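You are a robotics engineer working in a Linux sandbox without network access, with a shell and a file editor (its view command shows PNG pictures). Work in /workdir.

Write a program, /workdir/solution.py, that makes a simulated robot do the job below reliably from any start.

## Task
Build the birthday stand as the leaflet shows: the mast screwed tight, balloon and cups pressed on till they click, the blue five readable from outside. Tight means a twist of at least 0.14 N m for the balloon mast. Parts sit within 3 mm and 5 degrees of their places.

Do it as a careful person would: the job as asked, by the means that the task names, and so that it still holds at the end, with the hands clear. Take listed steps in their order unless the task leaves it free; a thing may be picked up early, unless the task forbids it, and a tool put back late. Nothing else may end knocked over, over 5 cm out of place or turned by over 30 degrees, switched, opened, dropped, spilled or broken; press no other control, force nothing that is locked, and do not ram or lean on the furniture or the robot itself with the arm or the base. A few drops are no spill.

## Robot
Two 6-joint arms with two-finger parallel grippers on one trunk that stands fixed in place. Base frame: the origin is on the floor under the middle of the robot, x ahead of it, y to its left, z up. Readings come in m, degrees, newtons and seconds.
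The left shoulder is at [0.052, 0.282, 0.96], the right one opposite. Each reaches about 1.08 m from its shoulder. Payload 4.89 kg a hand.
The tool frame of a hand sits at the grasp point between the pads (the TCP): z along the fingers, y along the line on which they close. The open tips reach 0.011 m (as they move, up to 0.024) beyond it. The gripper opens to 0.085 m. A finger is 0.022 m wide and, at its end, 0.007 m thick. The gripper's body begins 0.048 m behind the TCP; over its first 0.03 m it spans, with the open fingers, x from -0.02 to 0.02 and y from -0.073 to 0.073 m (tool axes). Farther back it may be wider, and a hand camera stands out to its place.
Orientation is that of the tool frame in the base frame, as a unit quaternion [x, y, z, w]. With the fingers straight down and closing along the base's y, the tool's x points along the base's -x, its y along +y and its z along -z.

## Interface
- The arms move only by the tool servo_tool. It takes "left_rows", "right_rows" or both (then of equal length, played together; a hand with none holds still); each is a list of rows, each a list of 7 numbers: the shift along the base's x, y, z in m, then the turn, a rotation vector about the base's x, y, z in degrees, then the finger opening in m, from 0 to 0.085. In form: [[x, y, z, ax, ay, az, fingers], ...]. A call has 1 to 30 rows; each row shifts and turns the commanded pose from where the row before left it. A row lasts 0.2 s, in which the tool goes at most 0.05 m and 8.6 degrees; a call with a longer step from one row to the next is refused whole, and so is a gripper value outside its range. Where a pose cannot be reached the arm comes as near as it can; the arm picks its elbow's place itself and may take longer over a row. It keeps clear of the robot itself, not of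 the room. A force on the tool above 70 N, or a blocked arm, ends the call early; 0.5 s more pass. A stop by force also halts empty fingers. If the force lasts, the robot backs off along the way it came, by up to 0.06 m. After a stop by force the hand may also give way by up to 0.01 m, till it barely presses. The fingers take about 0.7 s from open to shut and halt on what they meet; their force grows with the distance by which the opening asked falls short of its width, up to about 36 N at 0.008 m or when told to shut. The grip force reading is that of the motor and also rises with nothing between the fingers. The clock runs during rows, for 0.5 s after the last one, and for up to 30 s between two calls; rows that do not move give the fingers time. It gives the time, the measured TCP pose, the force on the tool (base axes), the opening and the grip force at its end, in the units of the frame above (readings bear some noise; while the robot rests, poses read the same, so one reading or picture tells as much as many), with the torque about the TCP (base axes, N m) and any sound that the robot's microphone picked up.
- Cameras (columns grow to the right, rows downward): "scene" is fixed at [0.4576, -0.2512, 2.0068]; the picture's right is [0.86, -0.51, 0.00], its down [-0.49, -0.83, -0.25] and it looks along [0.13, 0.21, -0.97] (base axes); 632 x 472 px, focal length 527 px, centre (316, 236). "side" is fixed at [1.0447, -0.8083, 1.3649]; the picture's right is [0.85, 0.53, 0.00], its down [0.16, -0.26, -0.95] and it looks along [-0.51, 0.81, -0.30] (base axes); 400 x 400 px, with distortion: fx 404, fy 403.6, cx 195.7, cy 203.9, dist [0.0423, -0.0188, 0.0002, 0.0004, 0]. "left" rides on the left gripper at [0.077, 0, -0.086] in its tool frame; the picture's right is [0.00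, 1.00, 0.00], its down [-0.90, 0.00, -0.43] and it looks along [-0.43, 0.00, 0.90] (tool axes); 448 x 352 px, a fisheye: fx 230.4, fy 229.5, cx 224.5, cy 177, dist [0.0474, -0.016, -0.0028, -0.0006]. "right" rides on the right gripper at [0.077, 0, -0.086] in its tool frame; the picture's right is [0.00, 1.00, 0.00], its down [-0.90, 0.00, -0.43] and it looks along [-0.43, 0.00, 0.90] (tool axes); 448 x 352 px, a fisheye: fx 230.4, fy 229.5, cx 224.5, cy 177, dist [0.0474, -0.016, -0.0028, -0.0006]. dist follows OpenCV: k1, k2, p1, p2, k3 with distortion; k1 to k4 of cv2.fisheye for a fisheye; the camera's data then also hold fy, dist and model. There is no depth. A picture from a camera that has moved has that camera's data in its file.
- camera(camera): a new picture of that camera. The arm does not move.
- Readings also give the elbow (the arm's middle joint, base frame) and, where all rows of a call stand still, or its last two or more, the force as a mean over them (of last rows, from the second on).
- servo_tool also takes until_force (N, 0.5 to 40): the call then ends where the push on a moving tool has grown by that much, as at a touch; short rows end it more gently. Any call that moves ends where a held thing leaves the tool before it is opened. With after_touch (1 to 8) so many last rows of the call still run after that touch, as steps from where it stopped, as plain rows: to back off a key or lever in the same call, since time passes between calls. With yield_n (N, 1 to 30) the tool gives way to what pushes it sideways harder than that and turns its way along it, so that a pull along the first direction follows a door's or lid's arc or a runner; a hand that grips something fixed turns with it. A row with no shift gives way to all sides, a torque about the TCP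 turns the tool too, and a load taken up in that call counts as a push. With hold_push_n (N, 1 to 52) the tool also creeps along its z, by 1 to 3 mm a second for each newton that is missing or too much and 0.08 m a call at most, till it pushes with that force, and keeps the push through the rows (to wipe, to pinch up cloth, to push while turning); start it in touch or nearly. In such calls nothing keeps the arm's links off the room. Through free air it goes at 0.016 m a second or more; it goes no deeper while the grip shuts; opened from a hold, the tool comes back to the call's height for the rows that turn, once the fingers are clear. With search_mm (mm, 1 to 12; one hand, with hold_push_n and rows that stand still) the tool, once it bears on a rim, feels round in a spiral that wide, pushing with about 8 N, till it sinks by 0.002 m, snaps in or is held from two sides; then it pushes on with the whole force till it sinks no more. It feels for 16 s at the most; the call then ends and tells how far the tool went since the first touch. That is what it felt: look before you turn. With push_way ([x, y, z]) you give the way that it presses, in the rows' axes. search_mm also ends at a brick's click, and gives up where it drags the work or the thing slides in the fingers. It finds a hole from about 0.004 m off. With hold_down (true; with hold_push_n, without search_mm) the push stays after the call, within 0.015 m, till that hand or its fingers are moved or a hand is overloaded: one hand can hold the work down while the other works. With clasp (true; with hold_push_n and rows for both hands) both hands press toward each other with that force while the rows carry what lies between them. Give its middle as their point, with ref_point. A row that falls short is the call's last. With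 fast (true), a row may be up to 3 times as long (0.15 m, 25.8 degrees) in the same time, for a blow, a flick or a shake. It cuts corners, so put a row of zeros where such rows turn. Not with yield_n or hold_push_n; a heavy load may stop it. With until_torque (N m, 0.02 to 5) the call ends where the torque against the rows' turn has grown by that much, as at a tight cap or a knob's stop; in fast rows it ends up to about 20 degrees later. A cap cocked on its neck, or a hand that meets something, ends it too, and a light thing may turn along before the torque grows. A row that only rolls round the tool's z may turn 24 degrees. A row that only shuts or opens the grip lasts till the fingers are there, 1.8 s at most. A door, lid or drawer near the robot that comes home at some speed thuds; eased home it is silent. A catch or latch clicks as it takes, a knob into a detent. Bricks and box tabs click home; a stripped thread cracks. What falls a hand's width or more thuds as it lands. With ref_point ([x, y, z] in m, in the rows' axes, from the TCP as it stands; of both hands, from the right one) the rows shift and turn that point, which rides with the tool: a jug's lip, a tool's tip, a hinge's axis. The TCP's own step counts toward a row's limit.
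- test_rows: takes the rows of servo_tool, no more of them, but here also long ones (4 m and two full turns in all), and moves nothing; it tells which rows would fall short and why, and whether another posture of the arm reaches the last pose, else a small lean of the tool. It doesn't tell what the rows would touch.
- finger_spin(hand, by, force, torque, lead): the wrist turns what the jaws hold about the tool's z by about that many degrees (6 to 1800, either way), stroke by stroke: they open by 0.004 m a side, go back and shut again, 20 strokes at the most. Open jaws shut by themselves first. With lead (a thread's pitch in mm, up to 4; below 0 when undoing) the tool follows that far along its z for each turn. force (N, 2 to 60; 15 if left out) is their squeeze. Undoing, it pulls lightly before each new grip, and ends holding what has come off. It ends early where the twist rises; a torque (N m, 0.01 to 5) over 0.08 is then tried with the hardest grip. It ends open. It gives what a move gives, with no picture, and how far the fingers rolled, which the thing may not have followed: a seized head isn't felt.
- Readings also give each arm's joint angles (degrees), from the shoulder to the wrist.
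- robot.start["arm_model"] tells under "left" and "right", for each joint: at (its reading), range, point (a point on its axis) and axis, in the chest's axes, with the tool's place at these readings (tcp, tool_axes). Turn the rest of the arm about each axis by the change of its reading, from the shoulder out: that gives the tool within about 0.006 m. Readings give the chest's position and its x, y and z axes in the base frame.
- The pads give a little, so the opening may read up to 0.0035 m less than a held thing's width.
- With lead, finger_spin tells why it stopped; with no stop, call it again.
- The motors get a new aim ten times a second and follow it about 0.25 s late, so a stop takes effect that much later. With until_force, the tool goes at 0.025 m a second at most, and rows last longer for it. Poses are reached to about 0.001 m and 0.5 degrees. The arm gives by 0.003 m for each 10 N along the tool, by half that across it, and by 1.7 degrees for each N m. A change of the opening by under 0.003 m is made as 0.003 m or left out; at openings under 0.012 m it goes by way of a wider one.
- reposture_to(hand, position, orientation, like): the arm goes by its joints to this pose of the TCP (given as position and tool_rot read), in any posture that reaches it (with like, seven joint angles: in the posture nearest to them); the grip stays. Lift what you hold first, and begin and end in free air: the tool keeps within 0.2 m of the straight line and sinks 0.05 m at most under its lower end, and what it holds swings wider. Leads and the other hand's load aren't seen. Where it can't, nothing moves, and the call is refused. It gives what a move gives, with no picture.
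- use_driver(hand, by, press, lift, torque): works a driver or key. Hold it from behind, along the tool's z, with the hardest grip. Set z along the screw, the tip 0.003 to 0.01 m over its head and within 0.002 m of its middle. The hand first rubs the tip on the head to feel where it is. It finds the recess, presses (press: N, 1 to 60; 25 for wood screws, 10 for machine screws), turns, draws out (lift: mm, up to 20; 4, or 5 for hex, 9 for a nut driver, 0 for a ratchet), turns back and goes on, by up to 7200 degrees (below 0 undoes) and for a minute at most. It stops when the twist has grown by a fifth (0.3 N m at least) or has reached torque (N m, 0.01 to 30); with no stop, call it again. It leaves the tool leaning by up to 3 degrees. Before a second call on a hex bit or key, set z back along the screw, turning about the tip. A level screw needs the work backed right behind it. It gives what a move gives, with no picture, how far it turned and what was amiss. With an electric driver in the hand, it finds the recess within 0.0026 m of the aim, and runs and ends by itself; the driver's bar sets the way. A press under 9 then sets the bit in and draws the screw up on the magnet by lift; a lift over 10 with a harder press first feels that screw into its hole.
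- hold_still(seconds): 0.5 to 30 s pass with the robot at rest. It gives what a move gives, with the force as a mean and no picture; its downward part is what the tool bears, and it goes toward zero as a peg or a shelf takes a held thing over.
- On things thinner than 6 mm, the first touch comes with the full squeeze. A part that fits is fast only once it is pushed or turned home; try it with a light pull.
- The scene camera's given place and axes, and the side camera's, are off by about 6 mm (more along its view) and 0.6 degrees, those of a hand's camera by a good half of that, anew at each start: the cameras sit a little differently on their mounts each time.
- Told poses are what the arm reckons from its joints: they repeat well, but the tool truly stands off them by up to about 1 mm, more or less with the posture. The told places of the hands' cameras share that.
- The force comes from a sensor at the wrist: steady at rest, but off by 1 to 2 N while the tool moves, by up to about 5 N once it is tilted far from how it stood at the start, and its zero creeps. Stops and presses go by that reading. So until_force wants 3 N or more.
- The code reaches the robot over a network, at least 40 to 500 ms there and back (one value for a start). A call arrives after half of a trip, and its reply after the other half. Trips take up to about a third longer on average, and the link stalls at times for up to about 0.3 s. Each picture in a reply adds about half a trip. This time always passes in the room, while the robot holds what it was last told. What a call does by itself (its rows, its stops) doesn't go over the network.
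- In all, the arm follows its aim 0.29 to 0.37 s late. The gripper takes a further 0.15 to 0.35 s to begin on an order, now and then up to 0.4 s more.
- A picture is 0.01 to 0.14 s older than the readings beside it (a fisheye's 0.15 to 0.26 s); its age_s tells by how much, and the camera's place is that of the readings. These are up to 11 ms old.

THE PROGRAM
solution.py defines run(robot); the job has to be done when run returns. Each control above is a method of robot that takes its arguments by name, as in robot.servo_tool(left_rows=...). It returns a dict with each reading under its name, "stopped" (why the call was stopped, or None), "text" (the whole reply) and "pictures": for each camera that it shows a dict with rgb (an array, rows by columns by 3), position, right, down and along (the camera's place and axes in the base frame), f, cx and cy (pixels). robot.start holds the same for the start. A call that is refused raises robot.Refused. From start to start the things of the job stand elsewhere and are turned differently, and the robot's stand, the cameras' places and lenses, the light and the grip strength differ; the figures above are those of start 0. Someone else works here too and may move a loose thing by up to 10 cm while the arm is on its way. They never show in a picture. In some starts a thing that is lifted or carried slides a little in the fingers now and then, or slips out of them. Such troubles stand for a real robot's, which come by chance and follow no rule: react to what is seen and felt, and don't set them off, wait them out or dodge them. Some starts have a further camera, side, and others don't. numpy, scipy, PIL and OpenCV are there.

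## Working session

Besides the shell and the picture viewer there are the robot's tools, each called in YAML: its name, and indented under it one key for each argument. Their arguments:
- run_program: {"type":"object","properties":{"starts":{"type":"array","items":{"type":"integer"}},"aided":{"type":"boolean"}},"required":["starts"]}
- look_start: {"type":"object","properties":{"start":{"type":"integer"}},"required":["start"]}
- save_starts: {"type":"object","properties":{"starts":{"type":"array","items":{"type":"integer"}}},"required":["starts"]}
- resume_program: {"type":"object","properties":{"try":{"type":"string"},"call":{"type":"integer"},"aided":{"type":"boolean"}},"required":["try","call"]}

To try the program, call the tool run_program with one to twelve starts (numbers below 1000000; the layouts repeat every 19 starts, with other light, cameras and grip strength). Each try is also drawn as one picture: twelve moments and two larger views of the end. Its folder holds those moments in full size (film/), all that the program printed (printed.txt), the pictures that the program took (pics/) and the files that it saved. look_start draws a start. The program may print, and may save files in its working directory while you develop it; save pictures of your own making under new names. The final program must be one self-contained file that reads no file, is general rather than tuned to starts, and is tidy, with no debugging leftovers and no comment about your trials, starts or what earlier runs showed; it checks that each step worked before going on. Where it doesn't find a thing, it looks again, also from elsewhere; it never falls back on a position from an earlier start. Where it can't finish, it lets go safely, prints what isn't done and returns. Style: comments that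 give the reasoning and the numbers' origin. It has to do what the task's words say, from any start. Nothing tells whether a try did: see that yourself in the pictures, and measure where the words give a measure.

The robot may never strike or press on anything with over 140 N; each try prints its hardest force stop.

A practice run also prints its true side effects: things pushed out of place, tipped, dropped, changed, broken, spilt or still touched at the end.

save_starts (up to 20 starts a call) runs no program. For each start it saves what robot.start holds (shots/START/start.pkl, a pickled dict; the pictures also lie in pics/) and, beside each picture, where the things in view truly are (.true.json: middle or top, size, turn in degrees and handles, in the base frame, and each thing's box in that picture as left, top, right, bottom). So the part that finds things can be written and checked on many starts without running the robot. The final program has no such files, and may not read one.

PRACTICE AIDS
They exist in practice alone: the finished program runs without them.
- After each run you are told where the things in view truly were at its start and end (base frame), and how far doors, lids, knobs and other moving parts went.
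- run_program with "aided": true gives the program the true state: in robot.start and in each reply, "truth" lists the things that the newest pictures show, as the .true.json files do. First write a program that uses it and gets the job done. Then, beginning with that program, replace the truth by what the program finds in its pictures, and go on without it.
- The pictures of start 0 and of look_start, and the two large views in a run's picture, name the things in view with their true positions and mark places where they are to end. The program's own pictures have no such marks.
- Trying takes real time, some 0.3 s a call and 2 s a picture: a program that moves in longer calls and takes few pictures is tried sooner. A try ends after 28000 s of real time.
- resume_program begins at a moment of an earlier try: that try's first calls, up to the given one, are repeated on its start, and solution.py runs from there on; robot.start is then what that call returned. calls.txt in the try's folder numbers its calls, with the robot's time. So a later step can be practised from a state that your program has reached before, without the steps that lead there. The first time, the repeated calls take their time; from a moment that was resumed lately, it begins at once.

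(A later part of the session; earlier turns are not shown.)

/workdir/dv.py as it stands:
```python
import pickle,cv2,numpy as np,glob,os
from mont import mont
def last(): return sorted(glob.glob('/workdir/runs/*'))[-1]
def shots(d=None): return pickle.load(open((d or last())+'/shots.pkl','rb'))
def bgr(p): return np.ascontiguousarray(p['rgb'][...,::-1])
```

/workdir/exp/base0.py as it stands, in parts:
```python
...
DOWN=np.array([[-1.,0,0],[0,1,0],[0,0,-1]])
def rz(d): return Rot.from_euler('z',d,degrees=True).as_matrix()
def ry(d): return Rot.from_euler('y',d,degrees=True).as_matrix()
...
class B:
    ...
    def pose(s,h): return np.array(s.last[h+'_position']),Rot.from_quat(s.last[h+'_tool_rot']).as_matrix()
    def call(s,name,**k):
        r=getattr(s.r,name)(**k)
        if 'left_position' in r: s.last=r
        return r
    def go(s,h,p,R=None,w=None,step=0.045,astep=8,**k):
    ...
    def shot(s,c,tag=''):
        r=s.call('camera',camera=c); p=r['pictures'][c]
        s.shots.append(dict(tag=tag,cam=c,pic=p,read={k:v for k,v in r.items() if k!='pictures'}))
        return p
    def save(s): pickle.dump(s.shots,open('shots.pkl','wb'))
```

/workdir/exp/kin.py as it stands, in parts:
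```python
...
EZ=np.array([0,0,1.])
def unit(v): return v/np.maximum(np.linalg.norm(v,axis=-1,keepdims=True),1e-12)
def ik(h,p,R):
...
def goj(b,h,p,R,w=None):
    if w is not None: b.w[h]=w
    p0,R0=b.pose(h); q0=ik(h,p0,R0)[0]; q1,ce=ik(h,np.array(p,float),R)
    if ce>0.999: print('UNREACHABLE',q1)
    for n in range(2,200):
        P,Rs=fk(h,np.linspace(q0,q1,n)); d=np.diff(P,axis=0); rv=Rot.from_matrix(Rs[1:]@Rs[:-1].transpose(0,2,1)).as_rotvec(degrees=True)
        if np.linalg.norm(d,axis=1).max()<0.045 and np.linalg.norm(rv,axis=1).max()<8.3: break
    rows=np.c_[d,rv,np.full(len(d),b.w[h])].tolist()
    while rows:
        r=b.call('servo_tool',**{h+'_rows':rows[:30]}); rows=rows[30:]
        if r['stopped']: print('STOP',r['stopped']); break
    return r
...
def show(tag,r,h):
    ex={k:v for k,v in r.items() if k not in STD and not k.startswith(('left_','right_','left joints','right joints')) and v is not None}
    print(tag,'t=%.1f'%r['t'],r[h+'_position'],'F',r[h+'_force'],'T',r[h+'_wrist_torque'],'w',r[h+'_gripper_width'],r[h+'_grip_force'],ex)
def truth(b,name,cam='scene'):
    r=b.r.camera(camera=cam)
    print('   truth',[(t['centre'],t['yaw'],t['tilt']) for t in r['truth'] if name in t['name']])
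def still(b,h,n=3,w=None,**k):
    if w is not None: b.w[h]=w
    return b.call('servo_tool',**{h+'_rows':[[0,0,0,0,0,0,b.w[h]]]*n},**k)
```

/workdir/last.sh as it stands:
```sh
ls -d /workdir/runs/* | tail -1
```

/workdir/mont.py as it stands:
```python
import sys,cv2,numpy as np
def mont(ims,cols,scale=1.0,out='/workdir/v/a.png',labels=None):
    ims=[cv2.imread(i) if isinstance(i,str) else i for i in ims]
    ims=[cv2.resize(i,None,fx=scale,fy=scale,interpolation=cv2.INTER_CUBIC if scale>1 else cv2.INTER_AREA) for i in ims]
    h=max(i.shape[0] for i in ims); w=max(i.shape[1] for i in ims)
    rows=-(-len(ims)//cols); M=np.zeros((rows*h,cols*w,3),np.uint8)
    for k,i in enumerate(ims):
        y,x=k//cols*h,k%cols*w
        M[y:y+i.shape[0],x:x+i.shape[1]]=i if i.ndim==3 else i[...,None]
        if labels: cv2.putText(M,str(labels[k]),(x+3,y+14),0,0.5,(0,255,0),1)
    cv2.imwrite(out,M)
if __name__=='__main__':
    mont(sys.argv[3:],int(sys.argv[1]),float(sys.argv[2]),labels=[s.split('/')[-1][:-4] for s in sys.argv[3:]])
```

run_program:
  starts: [0]
  aided: true

```text
start 0: the program ran to its end; ended at 122 s after 80 calls; force stops 0; side effects: none; picture: runs/005_start0/film.png
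truly, at the start (base frame, m): birthday stand middle [0.69, 0.016, 0.989], turned 43.0 degrees; birthday candle middle [0.391, 0.056, 1.021], turned -45.0 degrees; birthday candle middle [0.431, 0.095, 1.021], turned -45.0 degrees; birthday candle middle [0.47, 0.135, 1.021], turned -45.0 degrees; birthday candle middle [0.51, 0.175, 1.021], turned -45.0 degrees; birthday candle middle [0.549, 0.214, 1.021], turned -45.0 degrees; wooden five middle [0.533, -0.152, 1.004], turned -55.0 degrees; wooden heart middle [0.727, -0.214, 1.003], turned -45.0 degrees; wooden star middle [0.762, -0.178, 1.004], turned -45.0 degrees; candle cup middle [0.501, -0.013, 0.985], turned 125.0 degrees; candle cup middle [0.571, 0.289, 0.985], turned 2.0 degrees; candle cup middle [0.375, 0.134, 0.985], turned 155.0 degrees; candle cup middle [0.349, 0.015, 0.985], turned 149.0 degrees; candle cup middle [0.485, -0.093, 0.985], turned -36.0 degrees; balloon mast middle [0.873, -0.215, 0.982], turned -50.0 degrees; wooden balloon middle [0.865, -0.052, 0.989], turned -43.0 degrees
truly, at the end (base frame, m): birthday stand middle [0.691, 0.014, 0.989], turned 44.0 degrees; birthday candle middle [0.608, -0.027, 1.044], turned -46.0 degrees; birthday candle middle [0.431, 0.095, 1.021], turned -45.0 degrees; birthday candle middle [0.47, 0.135, 1.021], turned -45.0 degrees; birthday candle middle [0.51, 0.175, 1.021], turned -45.0 degrees; birthday candle middle [0.549, 0.214, 1.021], turned -45.0 degrees; wooden five middle [0.755, -0.053, 1.015], turned 44.0 degrees; wooden heart middle [0.727, -0.214, 1.003], turned -45.0 degrees; wooden star middle [0.762, -0.178, 1.004], turned -45.0 degrees; candle cup middle [0.704, -0.077, 0.998], turned 126.0 degrees; candle cup middle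 [0.571, 0.289, 0.985], turned 2.0 degrees; candle cup middle [0.375, 0.134, 0.985], turned 155.0 degrees; candle cup middle [0.349, 0.015, 0.985], turned 149.0 degrees; candle cup middle [0.608, -0.027, 0.998], turned -33.0 degrees; balloon mast middle [0.873, -0.215, 0.982], turned -50.0 degrees; wooden balloon middle [0.865, -0.052, 0.989], turned -43.0 degrees
[0.3905, 0.0565, 1.0546] F [0.6, -0.4, 0.5] T [0.03, 0.12, 0.0] w 0.0129 36.5 {}
lift t=68.4 [0.3906, 0.0566, 1.0851] F [1.0, -0.4, -0.8] T [0.07, 0.17, -0.02] w 0.0129 35.2 {}
STOP stopped in row 12 (right hand): the force on the tool changed by as much as was asked; the commanded pose now lies on the row's line, as far along as the tool got
touch t=75.9 [0.6059, -0.0219, 1.0776] F [2.2, -0.3, 0.1] T [0.03, 0.24, 0.02] w 0.0129 35.4 {'stopped': "stopped in row 12 (right hand): the force on the tool changed by as much as was asked; the commanded pose now lies on the row's line, as far along as the tool got", 'stopped in row 12 (right hand)': "the force on the tool changed by as much as was asked; the commanded pose now lies on the row's line, as far along as the tool got"}
search t=93.2 [0.6074, -0.0276, 1.0766] F [1.5, -0.7, 8.5] T [-0.02, 0.21, 0.01] w 0.0129 35.9 {'the right tool went since the first touch': [0.0011, -0.0055, -0.001]}
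open t=95.3 [0.6074, -0.0275, 1.0766] F [1.2, 0.0, 0.6] T [0.01, 0.18, 0.03] w 0.0304 0.1 {}
   truth [([0.608, -0.027, 1.044], -46.0, 0), ([0.431, 0.095, 1.021], -45.0, 0), ([0.47, 0.135, 1.021], -45.0, 0), ([0.51, 0.175, 1.021], -45.0, 0), ([0.549, 0.214, 1.021], -45.0, 0)]
grip t=103.0 [0.5319, -0.1519, 1.0352] F [1.5, -0.3, 0.5] T [0.04, 0.21, 0.0] w 0.012 35.7 {}
STOP stopped in row 4 (right hand): the force on the tool changed by as much as was asked; the commanded pose now lies on the row's line, as far along as the tool got
touch t=110.9 [0.7522, -0.0509, 1.0612] F [1.3, -0.3, 0.2] T [0.06, 0.2, 0.01] w 0.012 35.4 {'stopped': "stopped in row 4 (right hand): the force on the tool changed by as much as was asked; the commanded pose now lies on the row's line, as far along as the tool got", 'stopped in row 4 (right hand)': "the force on the tool changed by as much as was asked; the commanded pose now lies on the row's line, as far along as the tool got"}
search t=118.9 [0.7544, -0.0528, 1.046] F [1.4, 0.3, 1.2] T [0.02, 0.12, 0.01] w 0.012 35.6 {'stopped': 'stopped in row 3 (right hand): it sank and bears again, or is held from two sides; the commanded pose is now the measured one', 'the right tool went since the first touch': [0.0021, -0.002, -0.015], 'stopped in row 3 (right hand)': 'it sank and bears again, or is held from two sides; the commanded pose is now the measured one'}
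open t=120.6 [0.7543, -0.0529, 1.046] F [0.9, -0.5, 0.4] T [0.08, 0.15, 0.01] w 0.0297 0.1 {}
   truth [([0.755, -0.053, 1.015], 44.0, 0)]
```

```bash
cd /workdir; cat $(sh last.sh)/printed.txt | head -24
```

```text
STOP stopped in row 5 (right hand): the force on the tool changed by as much as was asked; the commanded pose now lies on the row's line, as far along as the tool got
touch t=6.8 [0.5999, -0.2002, 0.994] F [0.3, -0.4, 1.3] T [0.07, 0.1, -0.01] w 0.0191 0.2 {'stopped': "stopped in row 5 (right hand): the force on the tool changed by as much as was asked; the commanded pose now lies on the row's line, as far along as the tool got", 'stopped in row 5 (right hand)': "the force on the tool changed by as much as was asked; the commanded pose now lies on the row's line, as far along as the tool got"}
still t=8.2 [0.5999, -0.2002, 0.9941] F [0.5, -0.3, 0.9] T [0.06, 0.08, 0.0] w 0.0191 0.0 {}
dz -0.003 t=9.5 [0.5999, -0.2001, 0.994] F [-0.6, -0.7, 7.2] T [0.04, 0.13, -0.01] w 0.0191 0.3 {}
dz -0.003 t=10.8 [0.5999, -0.2001, 0.994] F [-1.8, -1.1, 13.8] T [0.0, 0.19, 0.01] w 0.0191 0.1 {}
dz 0 t=12.1 [0.5999, -0.2001, 0.994] F [-1.7, -1.3, 14.1] T [0.03, 0.22, 0.01] w 0.0191 0.0 {}
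dz 0.003 t=13.4 [0.5999, -0.2001, 0.994] F [-0.5, -0.7, 7.7] T [0.01, 0.15, -0.01] w 0.0191 0.1 {}
dz 0.003 t=14.7 [0.5999, -0.2001, 0.994] F [0.4, -0.4, 0.9] T [0.05, 0.07, 0.0] w 0.0191 0.0 {}
dz 0.003 t=16.1 [0.5999, -0.2001, 0.9971] F [0.8, -0.2, -0.4] T [0.06, 0.12, -0.01] w 0.0191 0.2 {}
grip t=22.1 [0.4838, -0.092, 1.0119] F [1.3, -1.0, 1.2] T [0.1, 0.2, 0.01] w 0.0189 35.5 {}
above t=26.0 [0.606, -0.0228, 1.0398] F [0.4, -0.3, 0.7] T [0.07, 0.05, 0.01] w 0.0189 35.9 {}
STOP stopped in row 6 (right hand): the force on the tool changed by as much as was asked; the commanded pose now lies on the row's line, as far along as the tool got
touch t=28.0 [0.6063, -0.0225, 1.0339] F [1.4, -0.5, 1.5] T [0.06, 0.07, 0.01] w 0.0189 35.9 {'stopped': "stopped in row 6 (right hand): the force on the tool changed by as much as was asked; the commanded pose now lies on the row's line, as far along as the tool got", 'stopped in row 6 (right hand)': "the force on the tool changed by as much as was asked; the commanded pose now lies on the row's line, as far along as the tool got"}
search t=31.7 [0.6063, -0.0224, 1.0219] F [0.2, -0.4, 3.2] T [0.07, 0.02, 0.02] w 0.0184 35.4 {'stopped': 'stopped in row 3 (right hand): it sank and bears again, or is held from two sides; the commanded pose is now the measured one', 'the right tool went since the first touch': [0.0002, 0.0002, -0.0106], 'heard': 'snap', 'stopped in row 3 (right hand)': 'it sank and bears again, or is held from two sides; the commanded pose is now the measured one'}
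still t=33.2 [0.6063, -0.0224, 1.0219] F [0.1, -0.6, 1.6] T [0.04, 0.09, 0.0] w 0.0184 35.4 {}
STOP stopped in row 5 (right hand): the force on the tool changed by as much as was asked; the commanded pose now lies on the row's line, as far along as the tool got
pull t=34.7 [0.6063, -0.0224, 1.0219] F [0.4, -0.9, -1.1] T [0.16, 0.15, -0.03] w 0.0184 36.0 {'stopped': "stopped in row 5 (right hand): the force on the tool changed by as much as was asked; the commanded pose now lies on the row's line, as far along as the tool got", 'stopped in row 5 (right hand)': "the force on the tool changed by as much as was asked; the commanded pose now lies on the row's line, as far along as the tool got"}
open t=36.0 [0.6063, -0.0224, 1.0219] F [0.6, -0.5, 0.0] T [0.07, 0.12, -0.01] w 0.0297 0.1 {}
   truth [([0.501, -0.013, 0.985], 125.0, 0), ([0.571, 0.289, 0.985], 2.0, 0), ([0.375, 0.134, 0.985], 155.0, 0), ([0.349, 0.015, 0.985], 149.0, 0), ([0.607, -0.023, 0.997], -36.0, 0)]
grip t=41.7 [0.5002, -0.0125, 1.0124] F [0.6, -0.4, 0.1] T [0.04, 0.08, 0.0] w 0.0196 35.6 {}
above t=45.8 [0.7022, -0.0736, 1.0415] F [1.3, -0.7, 0.3] T [0.12, 0.19, 0.03] w 0.0196 35.8 {}
STOP stopped in row 5 (right hand): the force on the tool changed by as much as was asked; the commanded pose now lies on the row's line, as far along as the tool got
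touch t=47.5 [0.7025, -0.0734, 1.038] F [0.8, 0.0, 0.4] T [0.06, 0.13, -0.01] w 0.0196 35.4 {'stopped': "stopped in row 5 (right hand): the force on the tool changed by as much as was asked; the commanded pose now lies on the row's line, as far along as the tool got", 'stopped in row 5 (right hand)': "the force on the tool changed by as much as was asked; the commanded pose now lies on the row's line, as far along as the tool got"}
search t=52.9 [0.7012, -0.075, 1.022] F [-0.8, 0.3, 1.1] T [0.12, 0.08, -0.01] w 0.0196 36.0 {'stopped': 'stopped in row 3 (right hand): it sank and bears again, or is held from two sides; the commanded pose is now the measured one', 'the right tool went since the first touch': [-0.0013, -0.0015, -0.0161], 'heard': 'snap', 'stopped in row 3 (right hand)': 'it sank and bears again, or is held from two sides; the commanded pose is now the measured one'}
```

```bash
cd /workdir
sed -i "s/not k.startswith(('left_','right_','left joints','right joints'))/not k.startswith(('left_','right_','left joints','right joints','stopped '))/" exp/kin.py
sed -i "s/if r\['stopped'\]: print('STOP',r\['stopped'\]); break/if r['stopped']: print('STOP',r['stopped'][:90]); break/" exp/base0.py
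cat > exp/e4.py <<'E'
def frame(z,y):
    z=unit(np.array(z,float)); y=np.array(y,float); y=unit(y-z*(y@z)); return np.stack([np.cross(y,z),y,z],-1)
def axis(yaw,tilt):
    a,t=np.radians([yaw,tilt]); return np.array([np.cos(a)*np.sin(t),np.sin(a)*np.sin(t),np.cos(t)])
def run(robot):
    b=B(robot); h='right'; g='left'
    b.go('left',[0.35,0.35,1.3])
    C=np.array([0.6894,0.0166,0.996])
    u=axis(-104,97); foot=np.array([0.8728,-0.2143,0.982])-0.056*u
    y=np.cross(EZ,u); z=unit(np.cross(u,y)); z=z*-np.sign(z[2]); R=frame(z,y)
    if R[0,0]*0+R[1,0]<0: R=R@rz(180)
    p=foot+0.048*u-0.015*z
    goj(b,h,p+[0,0,0.07],R,w=0.035); b.shot(h,'pre'); b.go(h,p,step=0.02); show('grip',still(b,h,1,w=0),h); b.shot(h,'in')
    b.go(h,p+[0,0,0.1]); s=np.sign(R[:,0]@u); print('x along',s)
    U=unit(np.array([-0.3,1,1.2])); Z=unit(np.array([0.3,1,-0.76])); Z=unit(Z-U*(Z@U)); F=np.array([0.58,-0.06,1.12])
    Rg=np.stack([s*U,np.cross(Z,s*U),Z],-1); print(ik(h,F+0.048*U-0.015*Z,Rg))
    goj(b,h,F+0.048*U-0.015*Z,Rg)
    Rt=frame(-U,Rg[:,1]); 
    if abs(ik(g,F,Rt)[0][5])>100: Rt=Rt@rz(180)
    goj(b,g,F+0.17*U,Rt,w=0.035); b.shot(g,'see'); show('in',b.go(g,F+0.098*U,step=0.02),g); b.shot(g,'around'); b.shot('side')
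    show('take',still(b,g,1,w=0),g); show('giver',b.last,h); show('let',still(b,h,1,w=0.04),h)
    b.go(h,F+0.048*U-0.1*Z); b.shot(g,'in'); goj(b,h,[0.5,-0.3,1.2],DOWN)
    goj(b,g,[0.62,0.0,1.17],rz(-30)@DOWN); b.go(g,C+[0,0,0.012+0.098+0.004]); b.shot(g,'above'); b.shot('side')
    show('touch',b.go(g,C+[0,0,0.09],step=0.002,until_force=4),g); b.shot(g,'touch'); truth(b,'mast')
    b.save()
E
cat exp/base0.py exp/kin.py exp/e4.py > solution.py
```

```text
(no output)
```

run_program:
  starts: [0]
  aided: true

```text
start 0: the program ran to its end; ended at 37 s after 25 calls; force stops 0; side effects: bd mast is still touched; picture: runs/006_start0/film.png
truly, at the start (base frame, m): birthday stand middle [0.69, 0.016, 0.989], turned 43.0 degrees; birthday candle middle [0.391, 0.056, 1.021], turned -45.0 degrees; birthday candle middle [0.431, 0.095, 1.021], turned -45.0 degrees; birthday candle middle [0.47, 0.135, 1.021], turned -45.0 degrees; birthday candle middle [0.51, 0.175, 1.021], turned -45.0 degrees; birthday candle middle [0.549, 0.214, 1.021], turned -45.0 degrees; wooden five middle [0.533, -0.152, 1.004], turned -55.0 degrees; wooden heart middle [0.727, -0.214, 1.003], turned -45.0 degrees; wooden star middle [0.762, -0.178, 1.004], turned -45.0 degrees; candle cup middle [0.501, -0.013, 0.985], turned 125.0 degrees; candle cup middle [0.571, 0.289, 0.985], turned 2.0 degrees; candle cup middle [0.375, 0.134, 0.985], turned 155.0 degrees; candle cup middle [0.349, 0.015, 0.985], turned 149.0 degrees; candle cup middle [0.485, -0.093, 0.985], turned -36.0 degrees; balloon mast middle [0.873, -0.215, 0.982], turned -50.0 degrees; wooden balloon middle [0.865, -0.052, 0.989], turned -43.0 degrees
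truly, at the end (base frame, m): birthday stand middle [0.69, 0.016, 0.989], turned 43.0 degrees; birthday candle middle [0.391, 0.056, 1.021], turned -45.0 degrees; birthday candle middle [0.431, 0.095, 1.021], turned -45.0 degrees; birthday candle middle [0.47, 0.135, 1.021], turned -45.0 degrees; birthday candle middle [0.51, 0.175, 1.021], turned -45.0 degrees; birthday candle middle [0.549, 0.214, 1.021], turned -45.0 degrees; wooden five middle [0.533, -0.152, 1.004], turned -55.0 degrees; wooden heart middle [0.727, -0.214, 1.003], turned -45.0 degrees; wooden star middle [0.762, -0.178, 1.004], turned -45.0 degrees; candle cup middle [0.501, -0.013, 0.985], turned 125.0 degrees; candle cup middle [0.571, 0.289, 0.985], turned 2.0 degrees; candle cup middle [0.375, 0.134, 0.985], turned 155.0 degrees; candle cup middle [0.349, 0.015, 0.985], turned 149.0 degrees; candle cup middle [0.485, -0.093, 0.985], turned -36.0 degrees; balloon mast middle [0.689, 0.016, 1.063], turned -40.0 degrees; wooden balloon middle [0.865, -0.052, 0.989], turned -43.0 degrees
grip t=8.9 [0.8742, -0.2083, 0.9979] F [1.1, -0.2, 0.1] T [0.0, 0.12, 0.03] w 0.0136 35.8 {}
x along -1.0
(array([  7.07078602,   1.71349307, 107.03716048, 137.74642931,
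        42.2239079 , -74.35451446]), np.float64(-0.2929918763877615))
in t=21.6 [0.5619, 0.0026, 1.1937] F [0.7, 0.6, -1.3] T [-0.09, 0.03, -0.13] w 0.0352 0.0 {}
take t=23.4 [0.5619, 0.0027, 1.1937] F [0.5, 0.9, -1.1] T [-0.08, 0.04, -0.2] w 0.0136 35.5 {}
giver t=23.4 [0.5671, -0.0406, 1.1646] F [-1.2, -0.9, -2.3] T [0.26, -0.24, -0.09] w 0.0136 35.9 {}
let t=24.9 [0.5671, -0.0406, 1.1646] F [-1.3, -0.6, -1.9] T [0.22, -0.24, -0.11] w 0.04 0.1 {}
STOP stopped in row 6 (left hand): the force on the tool changed by as much as was asked; the c
touch t=36.1 [0.69, 0.0165, 1.1048] F [1.1, -0.1, 0.5] T [0.04, -0.06, 0.01] w 0.0136 35.6 {'stopped': "stopped in row 6 (left hand): the force on the tool changed by as much as was asked; the commanded pose now lies on the row's line, as far along as the tool got"}
   truth [([0.689, 0.016, 1.063], -40.0, 0)]
```

```bash
cd /workdir; tail -3 $(sh last.sh)/calls.txt; python3 -c "
from dv import *
S=shots()
mont([bgr(s['pic']) for s in S],5,0.8,labels=[s['tag'] for s in S])"
```

```text
23 36.1 s servo_tool
24 36.2 s camera
25 36.4 s camera
```

View /workdir/v/a.png

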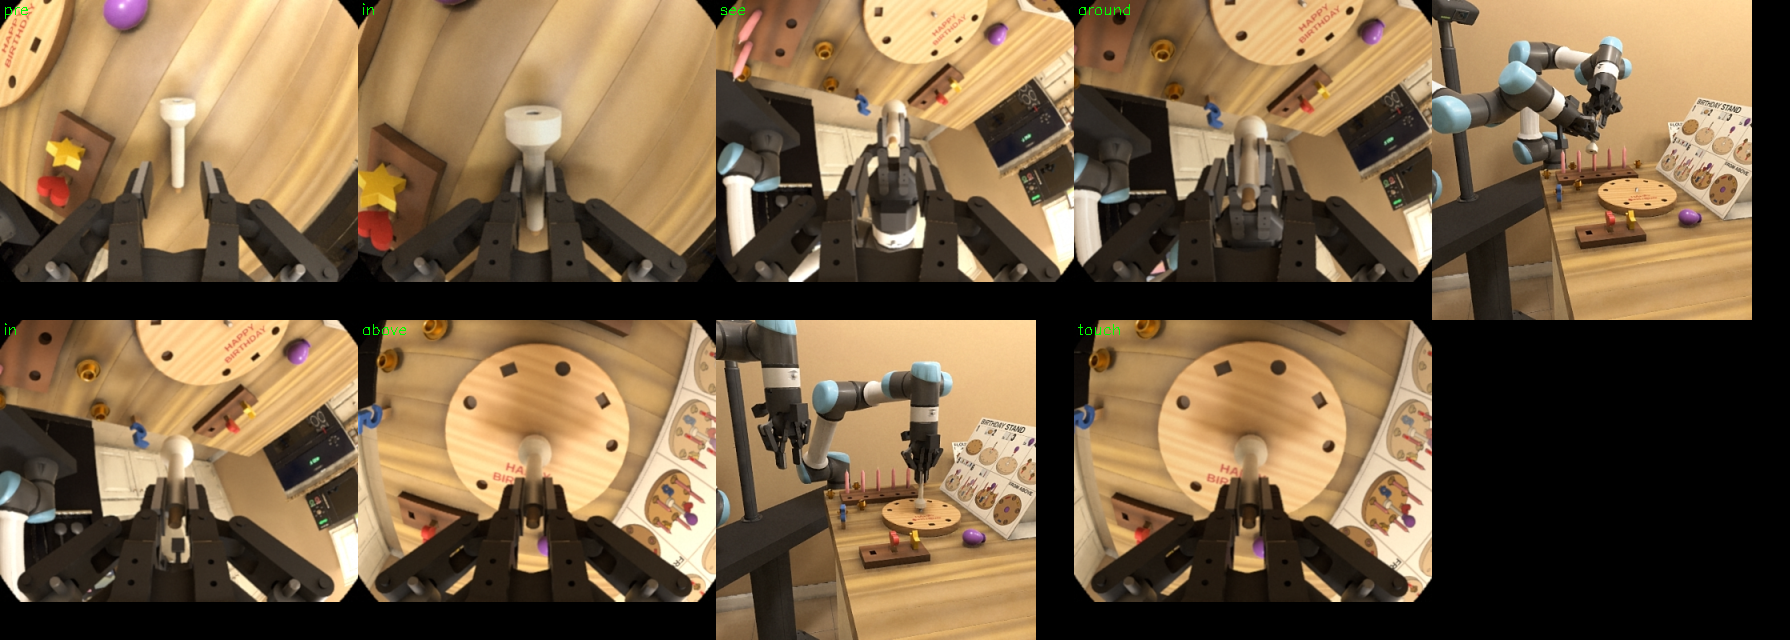

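```bash
cd /workdir; cat > exp/e5.py <<'E'
def run(robot):
    b=B(robot); h='right'; g='left'; b.w[g]=0
    show('push',still(b,g,5,hold_push_n=5),g); truth(b,'mast')
    for i in range(7):
        r=b.call('finger_spin',hand=g,by=360,force=15,torque=0.2,lead=1.25); show('spin',r,g); print(r['left_joint angles'][-1]); truth(b,'mast'); truth(b,'stand')
        if i==0: print(r['text'][-400:])
E
cat exp/base0.py exp/kin.py exp/e5.py > solution.py
```

```text
(no output)
```

resume_program:
  try: "runs/006_start0"
  call: 23
  aided: true

```text
start 0: the program ran to its end; ended at 244 s after 23 calls; force stops 0; side effects: none; picture: runs/007_start0/film.png
truly, at the start (base frame, m): birthday stand middle [0.69, 0.016, 0.989], turned 43.0 degrees; birthday candle middle [0.391, 0.056, 1.021], turned -45.0 degrees; birthday candle middle [0.431, 0.095, 1.021], turned -45.0 degrees; birthday candle middle [0.47, 0.135, 1.021], turned -45.0 degrees; birthday candle middle [0.51, 0.175, 1.021], turned -45.0 degrees; birthday candle middle [0.549, 0.214, 1.021], turned -45.0 degrees; wooden five middle [0.533, -0.152, 1.004], turned -55.0 degrees; wooden heart middle [0.727, -0.214, 1.003], turned -45.0 degrees; wooden star middle [0.762, -0.178, 1.004], turned -45.0 degrees; candle cup middle [0.501, -0.013, 0.985], turned 125.0 degrees; candle cup middle [0.571, 0.289, 0.985], turned 2.0 degrees; candle cup middle [0.375, 0.134, 0.985], turned 155.0 degrees; candle cup middle [0.349, 0.015, 0.985], turned 149.0 degrees; candle cup middle [0.485, -0.093, 0.985], turned -36.0 degrees; balloon mast middle [0.873, -0.215, 0.982], turned -50.0 degrees; wooden balloon middle [0.865, -0.052, 0.989], turned -43.0 degrees
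truly, at the end (base frame, m): birthday stand middle [0.69, 0.016, 0.989], turned 43.0 degrees; birthday candle middle [0.391, 0.056, 1.021], turned -45.0 degrees; birthday candle middle [0.431, 0.095, 1.021], turned -45.0 degrees; birthday candle middle [0.47, 0.135, 1.021], turned -45.0 degrees; birthday candle middle [0.51, 0.175, 1.021], turned -45.0 degrees; birthday candle middle [0.549, 0.214, 1.021], turned -45.0 degrees; wooden five middle [0.533, -0.152, 1.004], turned -55.0 degrees; wooden heart middle [0.727, -0.214, 1.003], turned -45.0 degrees; wooden star middle [0.762, -0.178, 1.004], turned -45.0 degrees; candle cup middle [0.501, -0.013, 0.985], turned 125.0 degrees; candle cup middle [0.571, 0.289, 0.985], turned 2.0 degrees; candle cup middle [0.375, 0.134, 0.985], turned 155.0 degrees; candle cup middle [0.349, 0.015, 0.985], turned 149.0 degrees; candle cup middle [0.485, -0.093, 0.985], turned -36.0 degrees; balloon mast middle [0.69, 0.016, 1.052], turned -179.0 degrees; wooden balloon middle [0.865, -0.052, 0.989], turned -43.0 degrees
push t=37.8 [0.6899, 0.0167, 1.1044] F [1.3, 0.0, 5.7] T [0.04, -0.1, 0.01] w 0.0136 35.8 {}
   truth [([0.689, 0.016, 1.062], -40.0, 0)]
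spin t=66.6 [0.6907, 0.0172, 1.1012] F [0.2, -0.1, 0.2] T [0.01, 0.03, 0.0] w 0.0212 0.0 {'fingers rolled': 360.0, 'strokes': 4}
-7.3
   truth [([0.69, 0.016, 1.055], -43.0, 0)]
   truth [([0.69, 0.016, 0.989], 43.0, 0)]
 0.0]
right_force: [2.0, -0.6, -0.1]
right_mean force: [1.94, -0.79, -0.15]
right_wrist_torque: [0.08, 0.29, -0.01]
right_gripper_width: 0.04
right_grip_force: 0.1
right_joint angles: [-2.1, -6.9, 0.0, 88.0, 81.0, 89.5, -2.1]
right_elbow: [0.009, -0.411, 1.382]
chest position: [0.0002, -0.0001, 0.9598]
chest axes: [[1.0, 0.0, 0.0], [0.0, 1.0, 0.0], [0.0, 0.0, 1.0]]
fingers rolled: 360.0
strokes: 4
spin t=96.5 [0.6916, 0.0167, 1.1001] F [0.0, 0.2, 0.2] T [-0.02, 0.01, 0.0] w 0.0212 0.0 {'fingers rolled': 360.0, 'strokes': 4}
-7.5
   truth [([0.69, 0.016, 1.054], -43.0, 0)]
   truth [([0.69, 0.016, 0.989], 43.0, 0)]
spin t=125.8 [0.6912, 0.0169, 1.0987] F [0.3, 0.4, 0.1] T [-0.05, 0.06, 0.0] w 0.0212 0.0 {'fingers rolled': 360.0, 'strokes': 4}
-7.2
   truth [([0.69, 0.016, 1.053], -42.0, 0)]
   truth [([0.69, 0.016, 0.989], 43.0, 0)]
spin t=154.1 [0.6907, 0.017, 1.0984] F [0.3, 0.2, 0.1] T [-0.03, 0.05, 0.0] w 0.0212 0.0 {'stopped': 'the twist at the wrist rose to the torque asked for', 'fingers rolled': 126.0, 'strokes': 4}
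-115.4
   truth [([0.69, 0.016, 1.052], -176.0, 0)]
   truth [([0.69, 0.016, 0.989], 43.0, 0)]
spin t=177.9 [0.6909, 0.017, 1.0987] F [0.2, 0.2, 0.0] T [-0.02, 0.04, 0.0] w 0.0212 0.0 {'stopped': 'the twist at the wrist rose to the torque asked for', 'fingers rolled': 47.0, 'strokes': 2}
4.8
   truth [([0.69, 0.016, 1.052], -176.0, 0)]
   truth [([0.69, 0.016, 0.989], 43.0, 0)]
spin t=227.8 [0.6907, 0.0171, 1.0985] F [0.4, 0.3, 0.2] T [-0.05, 0.06, 0.0] w 0.0212 0.1 {'stopped': 'the twist at the wrist rose to the torque asked for', 'fingers rolled': 248.0, 'strokes': 6}
92.1
   truth [([0.69, 0.016, 1.052], -179.0, 0)]
   truth [([0.69, 0.016, 0.989], 43.0, 0)]
spin t=243.8 [0.6907, 0.017, 1.0984] F [0.0, 0.3, 0.1] T [-0.05, -0.01, 0.01] w 0.0212 0.0 {'stopped': 'the twist at the wrist rose to the torque asked for', 'fingers rolled': 56.0, 'strokes': 2}
92.3
   truth [([0.69, 0.016, 1.052], -179.0, 0)]
   truth [([0.69, 0.016, 0.989], 43.0, 0)]
```

```bash
cd /workdir; grep -n spin runs/007_start0/calls.txt; cat > exp/e6.py <<'E'
def frame(z,y):
    z=unit(np.array(z,float)); y=np.array(y,float); y=unit(y-z*(y@z)); return np.stack([np.cross(y,z),y,z],-1)
def axis(yaw,tilt):
    a,t=np.radians([yaw,tilt]); return np.array([np.cos(a)*np.sin(t),np.sin(a)*np.sin(t),np.cos(t)])
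def run(robot):
    b=B(robot); h='right'; g='left'; b.w[g]=0.0212
    print([still(b,g,3)['left_wrist_torque'][2] for i in range(4)])
    b.w[g]=0; still(b,g,1); out=[]
    for i in range(14):
        r=b.call('servo_tool',left_rows=[[0,0,0,0,0,-1.0 if i<8 else -3,0]]+[[0,0,0,0,0,0,0]]*2)
        out.append((r['left_joint angles'][-1],r['left_wrist_torque'][2],r.get('heard')))
    print(out); truth(b,'mast'); truth(b,'stand')
    still(b,g,1,w=0.03); p,R=b.pose(g); b.go(g,p+[0,0,0.05]); goj(b,g,[0.5,0.3,1.25],DOWN)
    u=axis(-125,79); foot=np.array([0.8645,-0.0515,0.989])-0.027*u; c=foot+0.0315*u
    y=unit(np.cross(EZ,u)); z=-EZ; R=frame(z,y)
    z=unit(-EZ-0.25*axis(-125,90)); R=frame(z,y)
    if R[0,0]>0: R=R@rz(180)
    p=c-0.014*z
    goj(b,h,p-0.06*z,R,w=0.062); b.shot(h,'pre'); b.go(h,p,step=0.02); show('grip',still(b,h,1,w=0),h); b.shot(h,'in')
    b.go(h,p+[-0.05,-0.05,0.1]); uin=R.T@u; print('axis in hand',uin)
    Rg=frame([0.3,1,-0.76],[1,0,0])
    if (Rg@uin)[2]<0: Rg=Rg@rz(180)
    U=Rg@uin; Z=Rg[:,2]; F=np.array([0.56,-0.06,1.17]); print(ik(h,F-0.014*Z,Rg))
    goj(b,h,F-0.014*Z,Rg)
    Rt=frame(-U,Z)
    if abs(ik(g,F,Rt)[0][5])>100: Rt=Rt@rz(180)
    goj(b,g,F+0.08*U,Rt,w=0.056); b.shot(g,'see'); show('in',b.go(g,F+0.012*U,step=0.02),g); b.shot(g,'around'); b.shot('side')
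    show('take',still(b,g,1,w=0),g); show('giver',b.last,h); show('let',still(b,h,1,w=0.06),h)
    b.go(h,F-0.1*Z); b.shot(g,'in'); goj(b,h,[0.5,-0.3,1.2],DOWN)
    C=np.array([0.6905,0.0168,0.996])
    goj(b,g,[0.64,0.02,1.19],rz(-30)@DOWN); b.go(g,C+[0,0,0.112+0.0435+0.006]); b.shot(g,'above'); b.shot('side')
    show('touch',b.go(g,C+[0,0,0.102+0.04],step=0.002,until_force=4),g); b.shot(g,'touch'); truth(b,'wooden balloon')
    show('search',still(b,g,3,hold_push_n=30,search_mm=4),g); b.shot(g,'pressed'); truth(b,'wooden balloon')
    show('open',still(b,g,1,w=0.06),g); truth(b,'wooden balloon')
    b.save()
E
cat exp/base0.py exp/kin.py exp/e6.py > solution.py
```

```text
26:26 66.6 s finger_spin
29:29 96.5 s finger_spin
32:32 125.8 s finger_spin
35:35 154.1 s finger_spin
38:38 177.9 s finger_spin
41:41 227.8 s finger_spin
44:44 243.8 s finger_spin
```

resume_program:
  try: "runs/007_start0"
  call: 35
  aided: true

```text
start 0: the program ran to its end; ended at 230 s after 53 calls; force stops 0; side effects: none; picture: runs/008_start0/film.png
truly, at the start (base frame, m): birthday stand middle [0.69, 0.016, 0.989], turned 43.0 degrees; birthday candle middle [0.391, 0.056, 1.021], turned -45.0 degrees; birthday candle middle [0.431, 0.095, 1.021], turned -45.0 degrees; birthday candle middle [0.47, 0.135, 1.021], turned -45.0 degrees; birthday candle middle [0.51, 0.175, 1.021], turned -45.0 degrees; birthday candle middle [0.549, 0.214, 1.021], turned -45.0 degrees; wooden five middle [0.533, -0.152, 1.004], turned -55.0 degrees; wooden heart middle [0.727, -0.214, 1.003], turned -45.0 degrees; wooden star middle [0.762, -0.178, 1.004], turned -45.0 degrees; candle cup middle [0.501, -0.013, 0.985], turned 125.0 degrees; candle cup middle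 [0.571, 0.289, 0.985], turned 2.0 degrees; candle cup middle [0.375, 0.134, 0.985], turned 155.0 degrees; candle cup middle [0.349, 0.015, 0.985], turned 149.0 degrees; candle cup middle [0.485, -0.093, 0.985], turned -36.0 degrees; balloon mast middle [0.873, -0.215, 0.982], turned -50.0 degrees; wooden balloon middle [0.865, -0.052, 0.989], turned -43.0 degrees
truly, at the end (base frame, m): birthday stand middle [0.69, 0.016, 0.989], turned 43.0 degrees; birthday candle middle [0.391, 0.056, 1.021], turned -45.0 degrees; birthday candle middle [0.431, 0.095, 1.021], turned -45.0 degrees; birthday candle middle [0.47, 0.135, 1.021], turned -45.0 degrees; birthday candle middle [0.51, 0.175, 1.021], turned -45.0 degrees; birthday candle middle [0.549, 0.214, 1.021], turned -45.0 degrees; wooden five middle [0.533, -0.152, 1.004], turned -55.0 degrees; wooden heart middle [0.727, -0.214, 1.003], turned -45.0 degrees; wooden star middle [0.762, -0.178, 1.004], turned -45.0 degrees; candle cup middle [0.501, -0.013, 0.985], turned 125.0 degrees; candle cup middle [0.571, 0.289, 0.985], turned 2.0 degrees; candle cup middle [0.375, 0.134, 0.985], turned 155.0 degrees; candle cup middle [0.349, 0.015, 0.985], turned 149.0 degrees; candle cup middle [0.485, -0.093, 0.985], turned -36.0 degrees; balloon mast middle [0.69, 0.016, 1.052], turned -176.0 degrees; wooden balloon middle [0.69, 0.016, 1.123], turned 150.0 degrees
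[0.0, 0.0, -0.01, 0.01]
[(-116.1, 0.2, None), (-116.8, 0.19, None), (-118.2, 0.18, None), (-118.9, 0.14, None), (-119.9, 0.18, None), (-120.9, 0.15, None), (-122.2, 0.16, None), (-123.0, 0.13, None), (-126.2, 0.12, None), (-129.1, 0.1, None), (-132.2, 0.08, None), (-135.3, 0.07, None), (-138.2, 0.12, None), (-141.0, 0.15, None)]
   truth [([0.69, 0.016, 1.052], -176.0, 0)]
   truth [([0.69, 0.016, 0.989], 43.0, 0)]
grip t=193.4 [0.8602, -0.0587, 1.0033] F [0.0, -1.4, 0.1] T [0.19, 0.0, 0.08] w 0.0412 35.8 {}
axis in hand [ 9.06040271e-01  2.13808222e-16 -4.23191478e-01]
(array([  3.57179684,  -2.3835559 , 108.2154901 , 131.28370868,
        40.67641775, 112.09784435]), np.float64(-0.31259173515206296))
in t=204.8 [0.5577, -0.0577, 1.1851] F [0.9, 10.0, 8.7] T [-0.82, 0.31, -0.24] w 0.0559 0.0 {}
take t=207.3 [0.558, -0.0573, 1.1843] F [0.5, 8.0, 7.2] T [0.0, 0.07, -0.07] w 0.04 35.9 {}
giver t=207.3 [0.557, -0.0727, 1.1753] F [-1.5, -9.6, -9.9] T [0.26, -0.29, 0.02] w 0.0412 36.0 {}
let t=208.6 [0.5569, -0.071, 1.1771] F [-1.7, -4.4, -5.0] T [0.5, -0.28, 0.0] w 0.0605 0.0 {}
STOP stopped in row 3 (left hand): the force on the tool changed by as much as was asked; the c
touch t=217.6 [0.6914, 0.0163, 1.1587] F [-0.2, 0.1, 1.2] T [-0.06, -0.1, 0.0] w 0.04 35.5 {'stopped': "stopped in row 3 (left hand): the force on the tool changed by as much as was asked; the commanded pose now lies on the row's line, as far along as the tool got"}
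   truth [([0.691, 0.015, 1.136], 149.0, 10)]
search t=228.3 [0.6908, 0.0169, 1.1051] F [-3.0, 2.2, 1.9] T [-0.02, 0.0, 0.02] w 0.0396 22.1 {'stopped': 'stopped in row 3 (left hand): it sank and bears again, or is held from two sides; the commanded pose is now the measured one', 'the left tool went since the first touch': [-0.0001, 0.0006, -0.0537], 'heard': 'snap'}
   truth [([0.69, 0.016, 1.123], 150.0, 0)]
open t=229.9 [0.6917, 0.0161, 1.104] F [-0.2, 0.2, 0.6] T [-0.02, -0.02, 0.02] w 0.06 0.1 {}
   truth [([0.69, 0.016, 1.123], 150.0, 0)]
```

```bash
cd /workdir
cat > exp/e7.py <<'E'
def yaw(b):
    return [(t['centre'][2],t['yaw']) for t in b.r.camera(camera='left')['truth'] if 'mast' in t['name']][0]
def run(robot):
    b=B(robot); g='left'; b.w[g]=0.0212
    p,R=b.pose(g); goj(b,g,p,rz(60)@R); b.w[g]=0; still(b,g,1); print(yaw(b)); out=[]
    for i,d in enumerate([-20]*5+[-4]*4+[-2]*22):
        r=b.call('servo_tool',left_rows=[[0,0,0,0,0,d,0]]+[[0,0,0,0,0,0,0]]*2)
        out.append((r['left_joint angles'][-1],r['left_wrist_torque'][2],yaw(b)[1]))
    print(out)
    for tq in (0.25,0.3,0.5):
        show('spin',b.call('finger_spin',hand=g,by=200,force=30,torque=tq),g); print(yaw(b)); truth(b,'stand')
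E
cat exp/base0.py exp/kin.py exp/e7.py > solution.py
```

```text
(no output)
```

resume_program:
  try: "runs/007_start0"
  call: 32
  aided: true

```text
start 0: the program ran to its end; ended at 243 s after 74 calls; force stops 0; side effects: none; picture: runs/009_start0/film.png
truly, at the start (base frame, m): birthday stand middle [0.69, 0.016, 0.989], turned 43.0 degrees; birthday candle middle [0.391, 0.056, 1.021], turned -45.0 degrees; birthday candle middle [0.431, 0.095, 1.021], turned -45.0 degrees; birthday candle middle [0.47, 0.135, 1.021], turned -45.0 degrees; birthday candle middle [0.51, 0.175, 1.021], turned -45.0 degrees; birthday candle middle [0.549, 0.214, 1.021], turned -45.0 degrees; wooden five middle [0.533, -0.152, 1.004], turned -55.0 degrees; wooden heart middle [0.727, -0.214, 1.003], turned -45.0 degrees; wooden star middle [0.762, -0.178, 1.004], turned -45.0 degrees; candle cup middle [0.501, -0.013, 0.985], turned 125.0 degrees; candle cup middle [0.571, 0.289, 0.985], turned 2.0 degrees; candle cup middle [0.375, 0.134, 0.985], turned 155.0 degrees; candle cup middle [0.349, 0.015, 0.985], turned 149.0 degrees; candle cup middle [0.485, -0.093, 0.985], turned -36.0 degrees; balloon mast middle [0.873, -0.215, 0.982], turned -50.0 degrees; wooden balloon middle [0.865, -0.052, 0.989], turned -43.0 degrees
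truly, at the end (base frame, m): birthday stand middle [0.69, 0.017, 0.989], turned 42.0 degrees; birthday candle middle [0.391, 0.056, 1.021], turned -45.0 degrees; birthday candle middle [0.431, 0.095, 1.021], turned -45.0 degrees; birthday candle middle [0.47, 0.135, 1.021], turned -45.0 degrees; birthday candle middle [0.51, 0.175, 1.021], turned -45.0 degrees; birthday candle middle [0.549, 0.214, 1.021], turned -45.0 degrees; wooden five middle [0.533, -0.152, 1.004], turned -55.0 degrees; wooden heart middle [0.727, -0.214, 1.003], turned -45.0 degrees; wooden star middle [0.762, -0.178, 1.004], turned -45.0 degrees; candle cup middle [0.501, -0.013, 0.985], turned 125.0 degrees; candle cup middle [0.571, 0.289, 0.985], turned 2.0 degrees; candle cup middle [0.375, 0.134, 0.985], turned 155.0 degrees; candle cup middle [0.349, 0.015, 0.985], turned 149.0 degrees; candle cup middle [0.485, -0.093, 0.985], turned -36.0 degrees; balloon mast middle [0.69, 0.017, 1.052], turned 179.0 degrees; wooden balloon middle [0.865, -0.052, 0.989], turned -43.0 degrees
(1.053, -42.0)
[(32.6, 0.02, -62.0), (12.4, 0.0, -82.0), (-7.3, 0.0, -102.0), (-27.3, 0.0, -122.0), (-47.0, -0.01, -142.0), (-50.8, 0.02, -146.0), (-55.0, 0.03, -150.0), (-59.1, 0.03, -154.0), (-62.8, 0.05, -158.0), (-64.9, 0.07, -160.0), (-67.0, 0.09, -162.0), (-68.9, 0.1, -164.0), (-70.8, 0.12, -166.0), (-72.8, 0.15, -168.0), (-74.7, 0.17, -169.0), (-76.6, 0.18, -171.0), (-78.7, 0.2, -173.0), (-80.4, 0.21, -174.0), (-82.8, 0.2, -175.0), (-84.5, 0.21, -175.0), (-86.9, 0.18, -175.0), (-88.8, 0.15, -175.0), (-90.6, 0.15, -175.0), (-92.6, 0.13, -175.0), (-94.6, 0.11, -175.0), (-96.7, 0.09, -175.0), (-98.7, 0.09, -175.0), (-100.9, 0.05, -175.0), (-102.9, 0.05, -175.0), (-104.9, 0.07, -175.0), (-106.9, 0.11, -175.0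)]
spin t=196.4 [0.6935, 0.0185, 1.099] F [-0.5, 0.7, 0.3] T [-0.1, -0.06, 0.0] w 0.0205 0.0 {'fingers rolled': 200.0, 'strokes': 2}
(1.052, -178.0)
   truth [([0.69, 0.016, 0.989], 43.0, 0)]
spin t=215.0 [0.6908, 0.0185, 1.0991] F [0.2, 0.1, 0.2] T [-0.02, 0.03, 0.01] w 0.0212 0.1 {'fingers rolled': 200.0, 'strokes': 2}
(1.052, -179.0)
   truth [([0.69, 0.017, 0.989], 43.0, 0)]
spin t=242.2 [0.6913, 0.018, 1.0993] F [0.0, 0.4, 0.1] T [-0.08, 0.01, 0.01] w 0.0212 0.1 {'fingers rolled': 200.0, 'strokes': 3}
(1.052, 179.0)
   truth [([0.69, 0.017, 0.989], 42.0, 0)]
```

```bash
cd /workdir
sed -n 55,68p runs/008_start0/calls.txt; cat > exp/e8.py <<'E'
def frame(z,y):
    z=unit(np.array(z,float)); y=np.array(y,float); y=unit(y-z*(y@z)); return np.stack([np.cross(y,z),y,z],-1)
def curve(b,h,n,dz=0.001):
    out=[]
    for i in range(n):
        r=b.call('servo_tool',**{h+'_rows':[[0,0,-dz,0,0,0,b.w[h]]]+[[0,0,0,0,0,0,b.w[h]]]*2})
        out.append('%.1f:%.1f%s'%(r[h+'_position'][2]*1000-1000,r[h+'_force'][2],r.get('heard','')))
        if r[h+'_force'][2]>32: break
    print(' '.join(out))
def run(robot):
    b=B(robot); h='right'; b.w[h]=0
    uin=np.array([0.906,0,-0.423]); C=np.array([0.6897,0.0165,0.996])
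    R=rz(35)@ry(-65)@DOWN
    if (R@uin)[2]<0: R=R@rz(180)
    print(R@uin); at=lambda z:C+[0,0,z+0.0315]-0.014*R[:,2]
    print(ik(h,at(0.14),R))
    goj(b,h,at(0.16),R); b.go(h,at(0.116)); b.shot(h,'above'); b.shot('side'); truth(b,'wooden balloon')
    show('touch',b.go(h,at(0.098),step=0.002,until_force=4),h); truth(b,'wooden balloon')
    show('search',still(b,h,3,hold_push_n=8,search_mm=4,push_way=[0,0,-1]),h); b.shot(h,'pressed'); truth(b,'wooden balloon')
    show('open',still(b,h,1,w=0.06),h); truth(b,'wooden balloon')
    p,_=b.pose(h); b.go(h,p-0.06*R[:,2]); b.shot(h,'left it'); goj(b,h,[0.62,-0.03,1.22],R); goj(b,h,[0.66,0.0,1.21],rz(35)@ry(-10)@DOWN,w=0.0); R=b.pose(h)[1]
    top=lambda z:C+[0,0,z]-0.024*R[:,2]
    b.go(h,top(0.175)); show('touch',b.go(h,top(0.15),step=0.002,until_force=4),h); curve(b,h,25); truth(b,'wooden balloon'); b.shot('side')
    b.go(h,top(0.19)); b.go(h,[0.6,-0.05,1.2])
    hole=lambda a:C+0.092*np.array([np.cos(np.radians(a+42.9)),np.sin(np.radians(a+42.9)),0])
    c=[0.4840,-0.0924]; b.go(h,[*c,1.08],DOWN,w=0.036); b.go(h,[*c,1.012],step=0.02); still(b,h,1,w=0); b.go(h,[*c,1.08]); H=hole(162)
    b.go(h,[*H[:2],1.08]); b.go(h,[*H[:2],H[2]+0.042+0.001],step=0.02); curve(b,h,35); truth(b,'cup',h)
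    b.save()
E
cat exp/base0.py exp/kin.py exp/e8.py > solution.py
```

```text
55 179.3 s camera
56 179.5 s camera
57 180.8 s servo_tool
58 182.0 s servo_tool
59 186.7 s servo_tool
60 189.8 s servo_tool
61 189.9 s camera
62 191.3 s servo_tool
63 193.4 s servo_tool
64 193.6 s camera
65 195.8 s servo_tool
66 200.5 s servo_tool
67 203.1 s servo_tool
68 203.2 s camera
```

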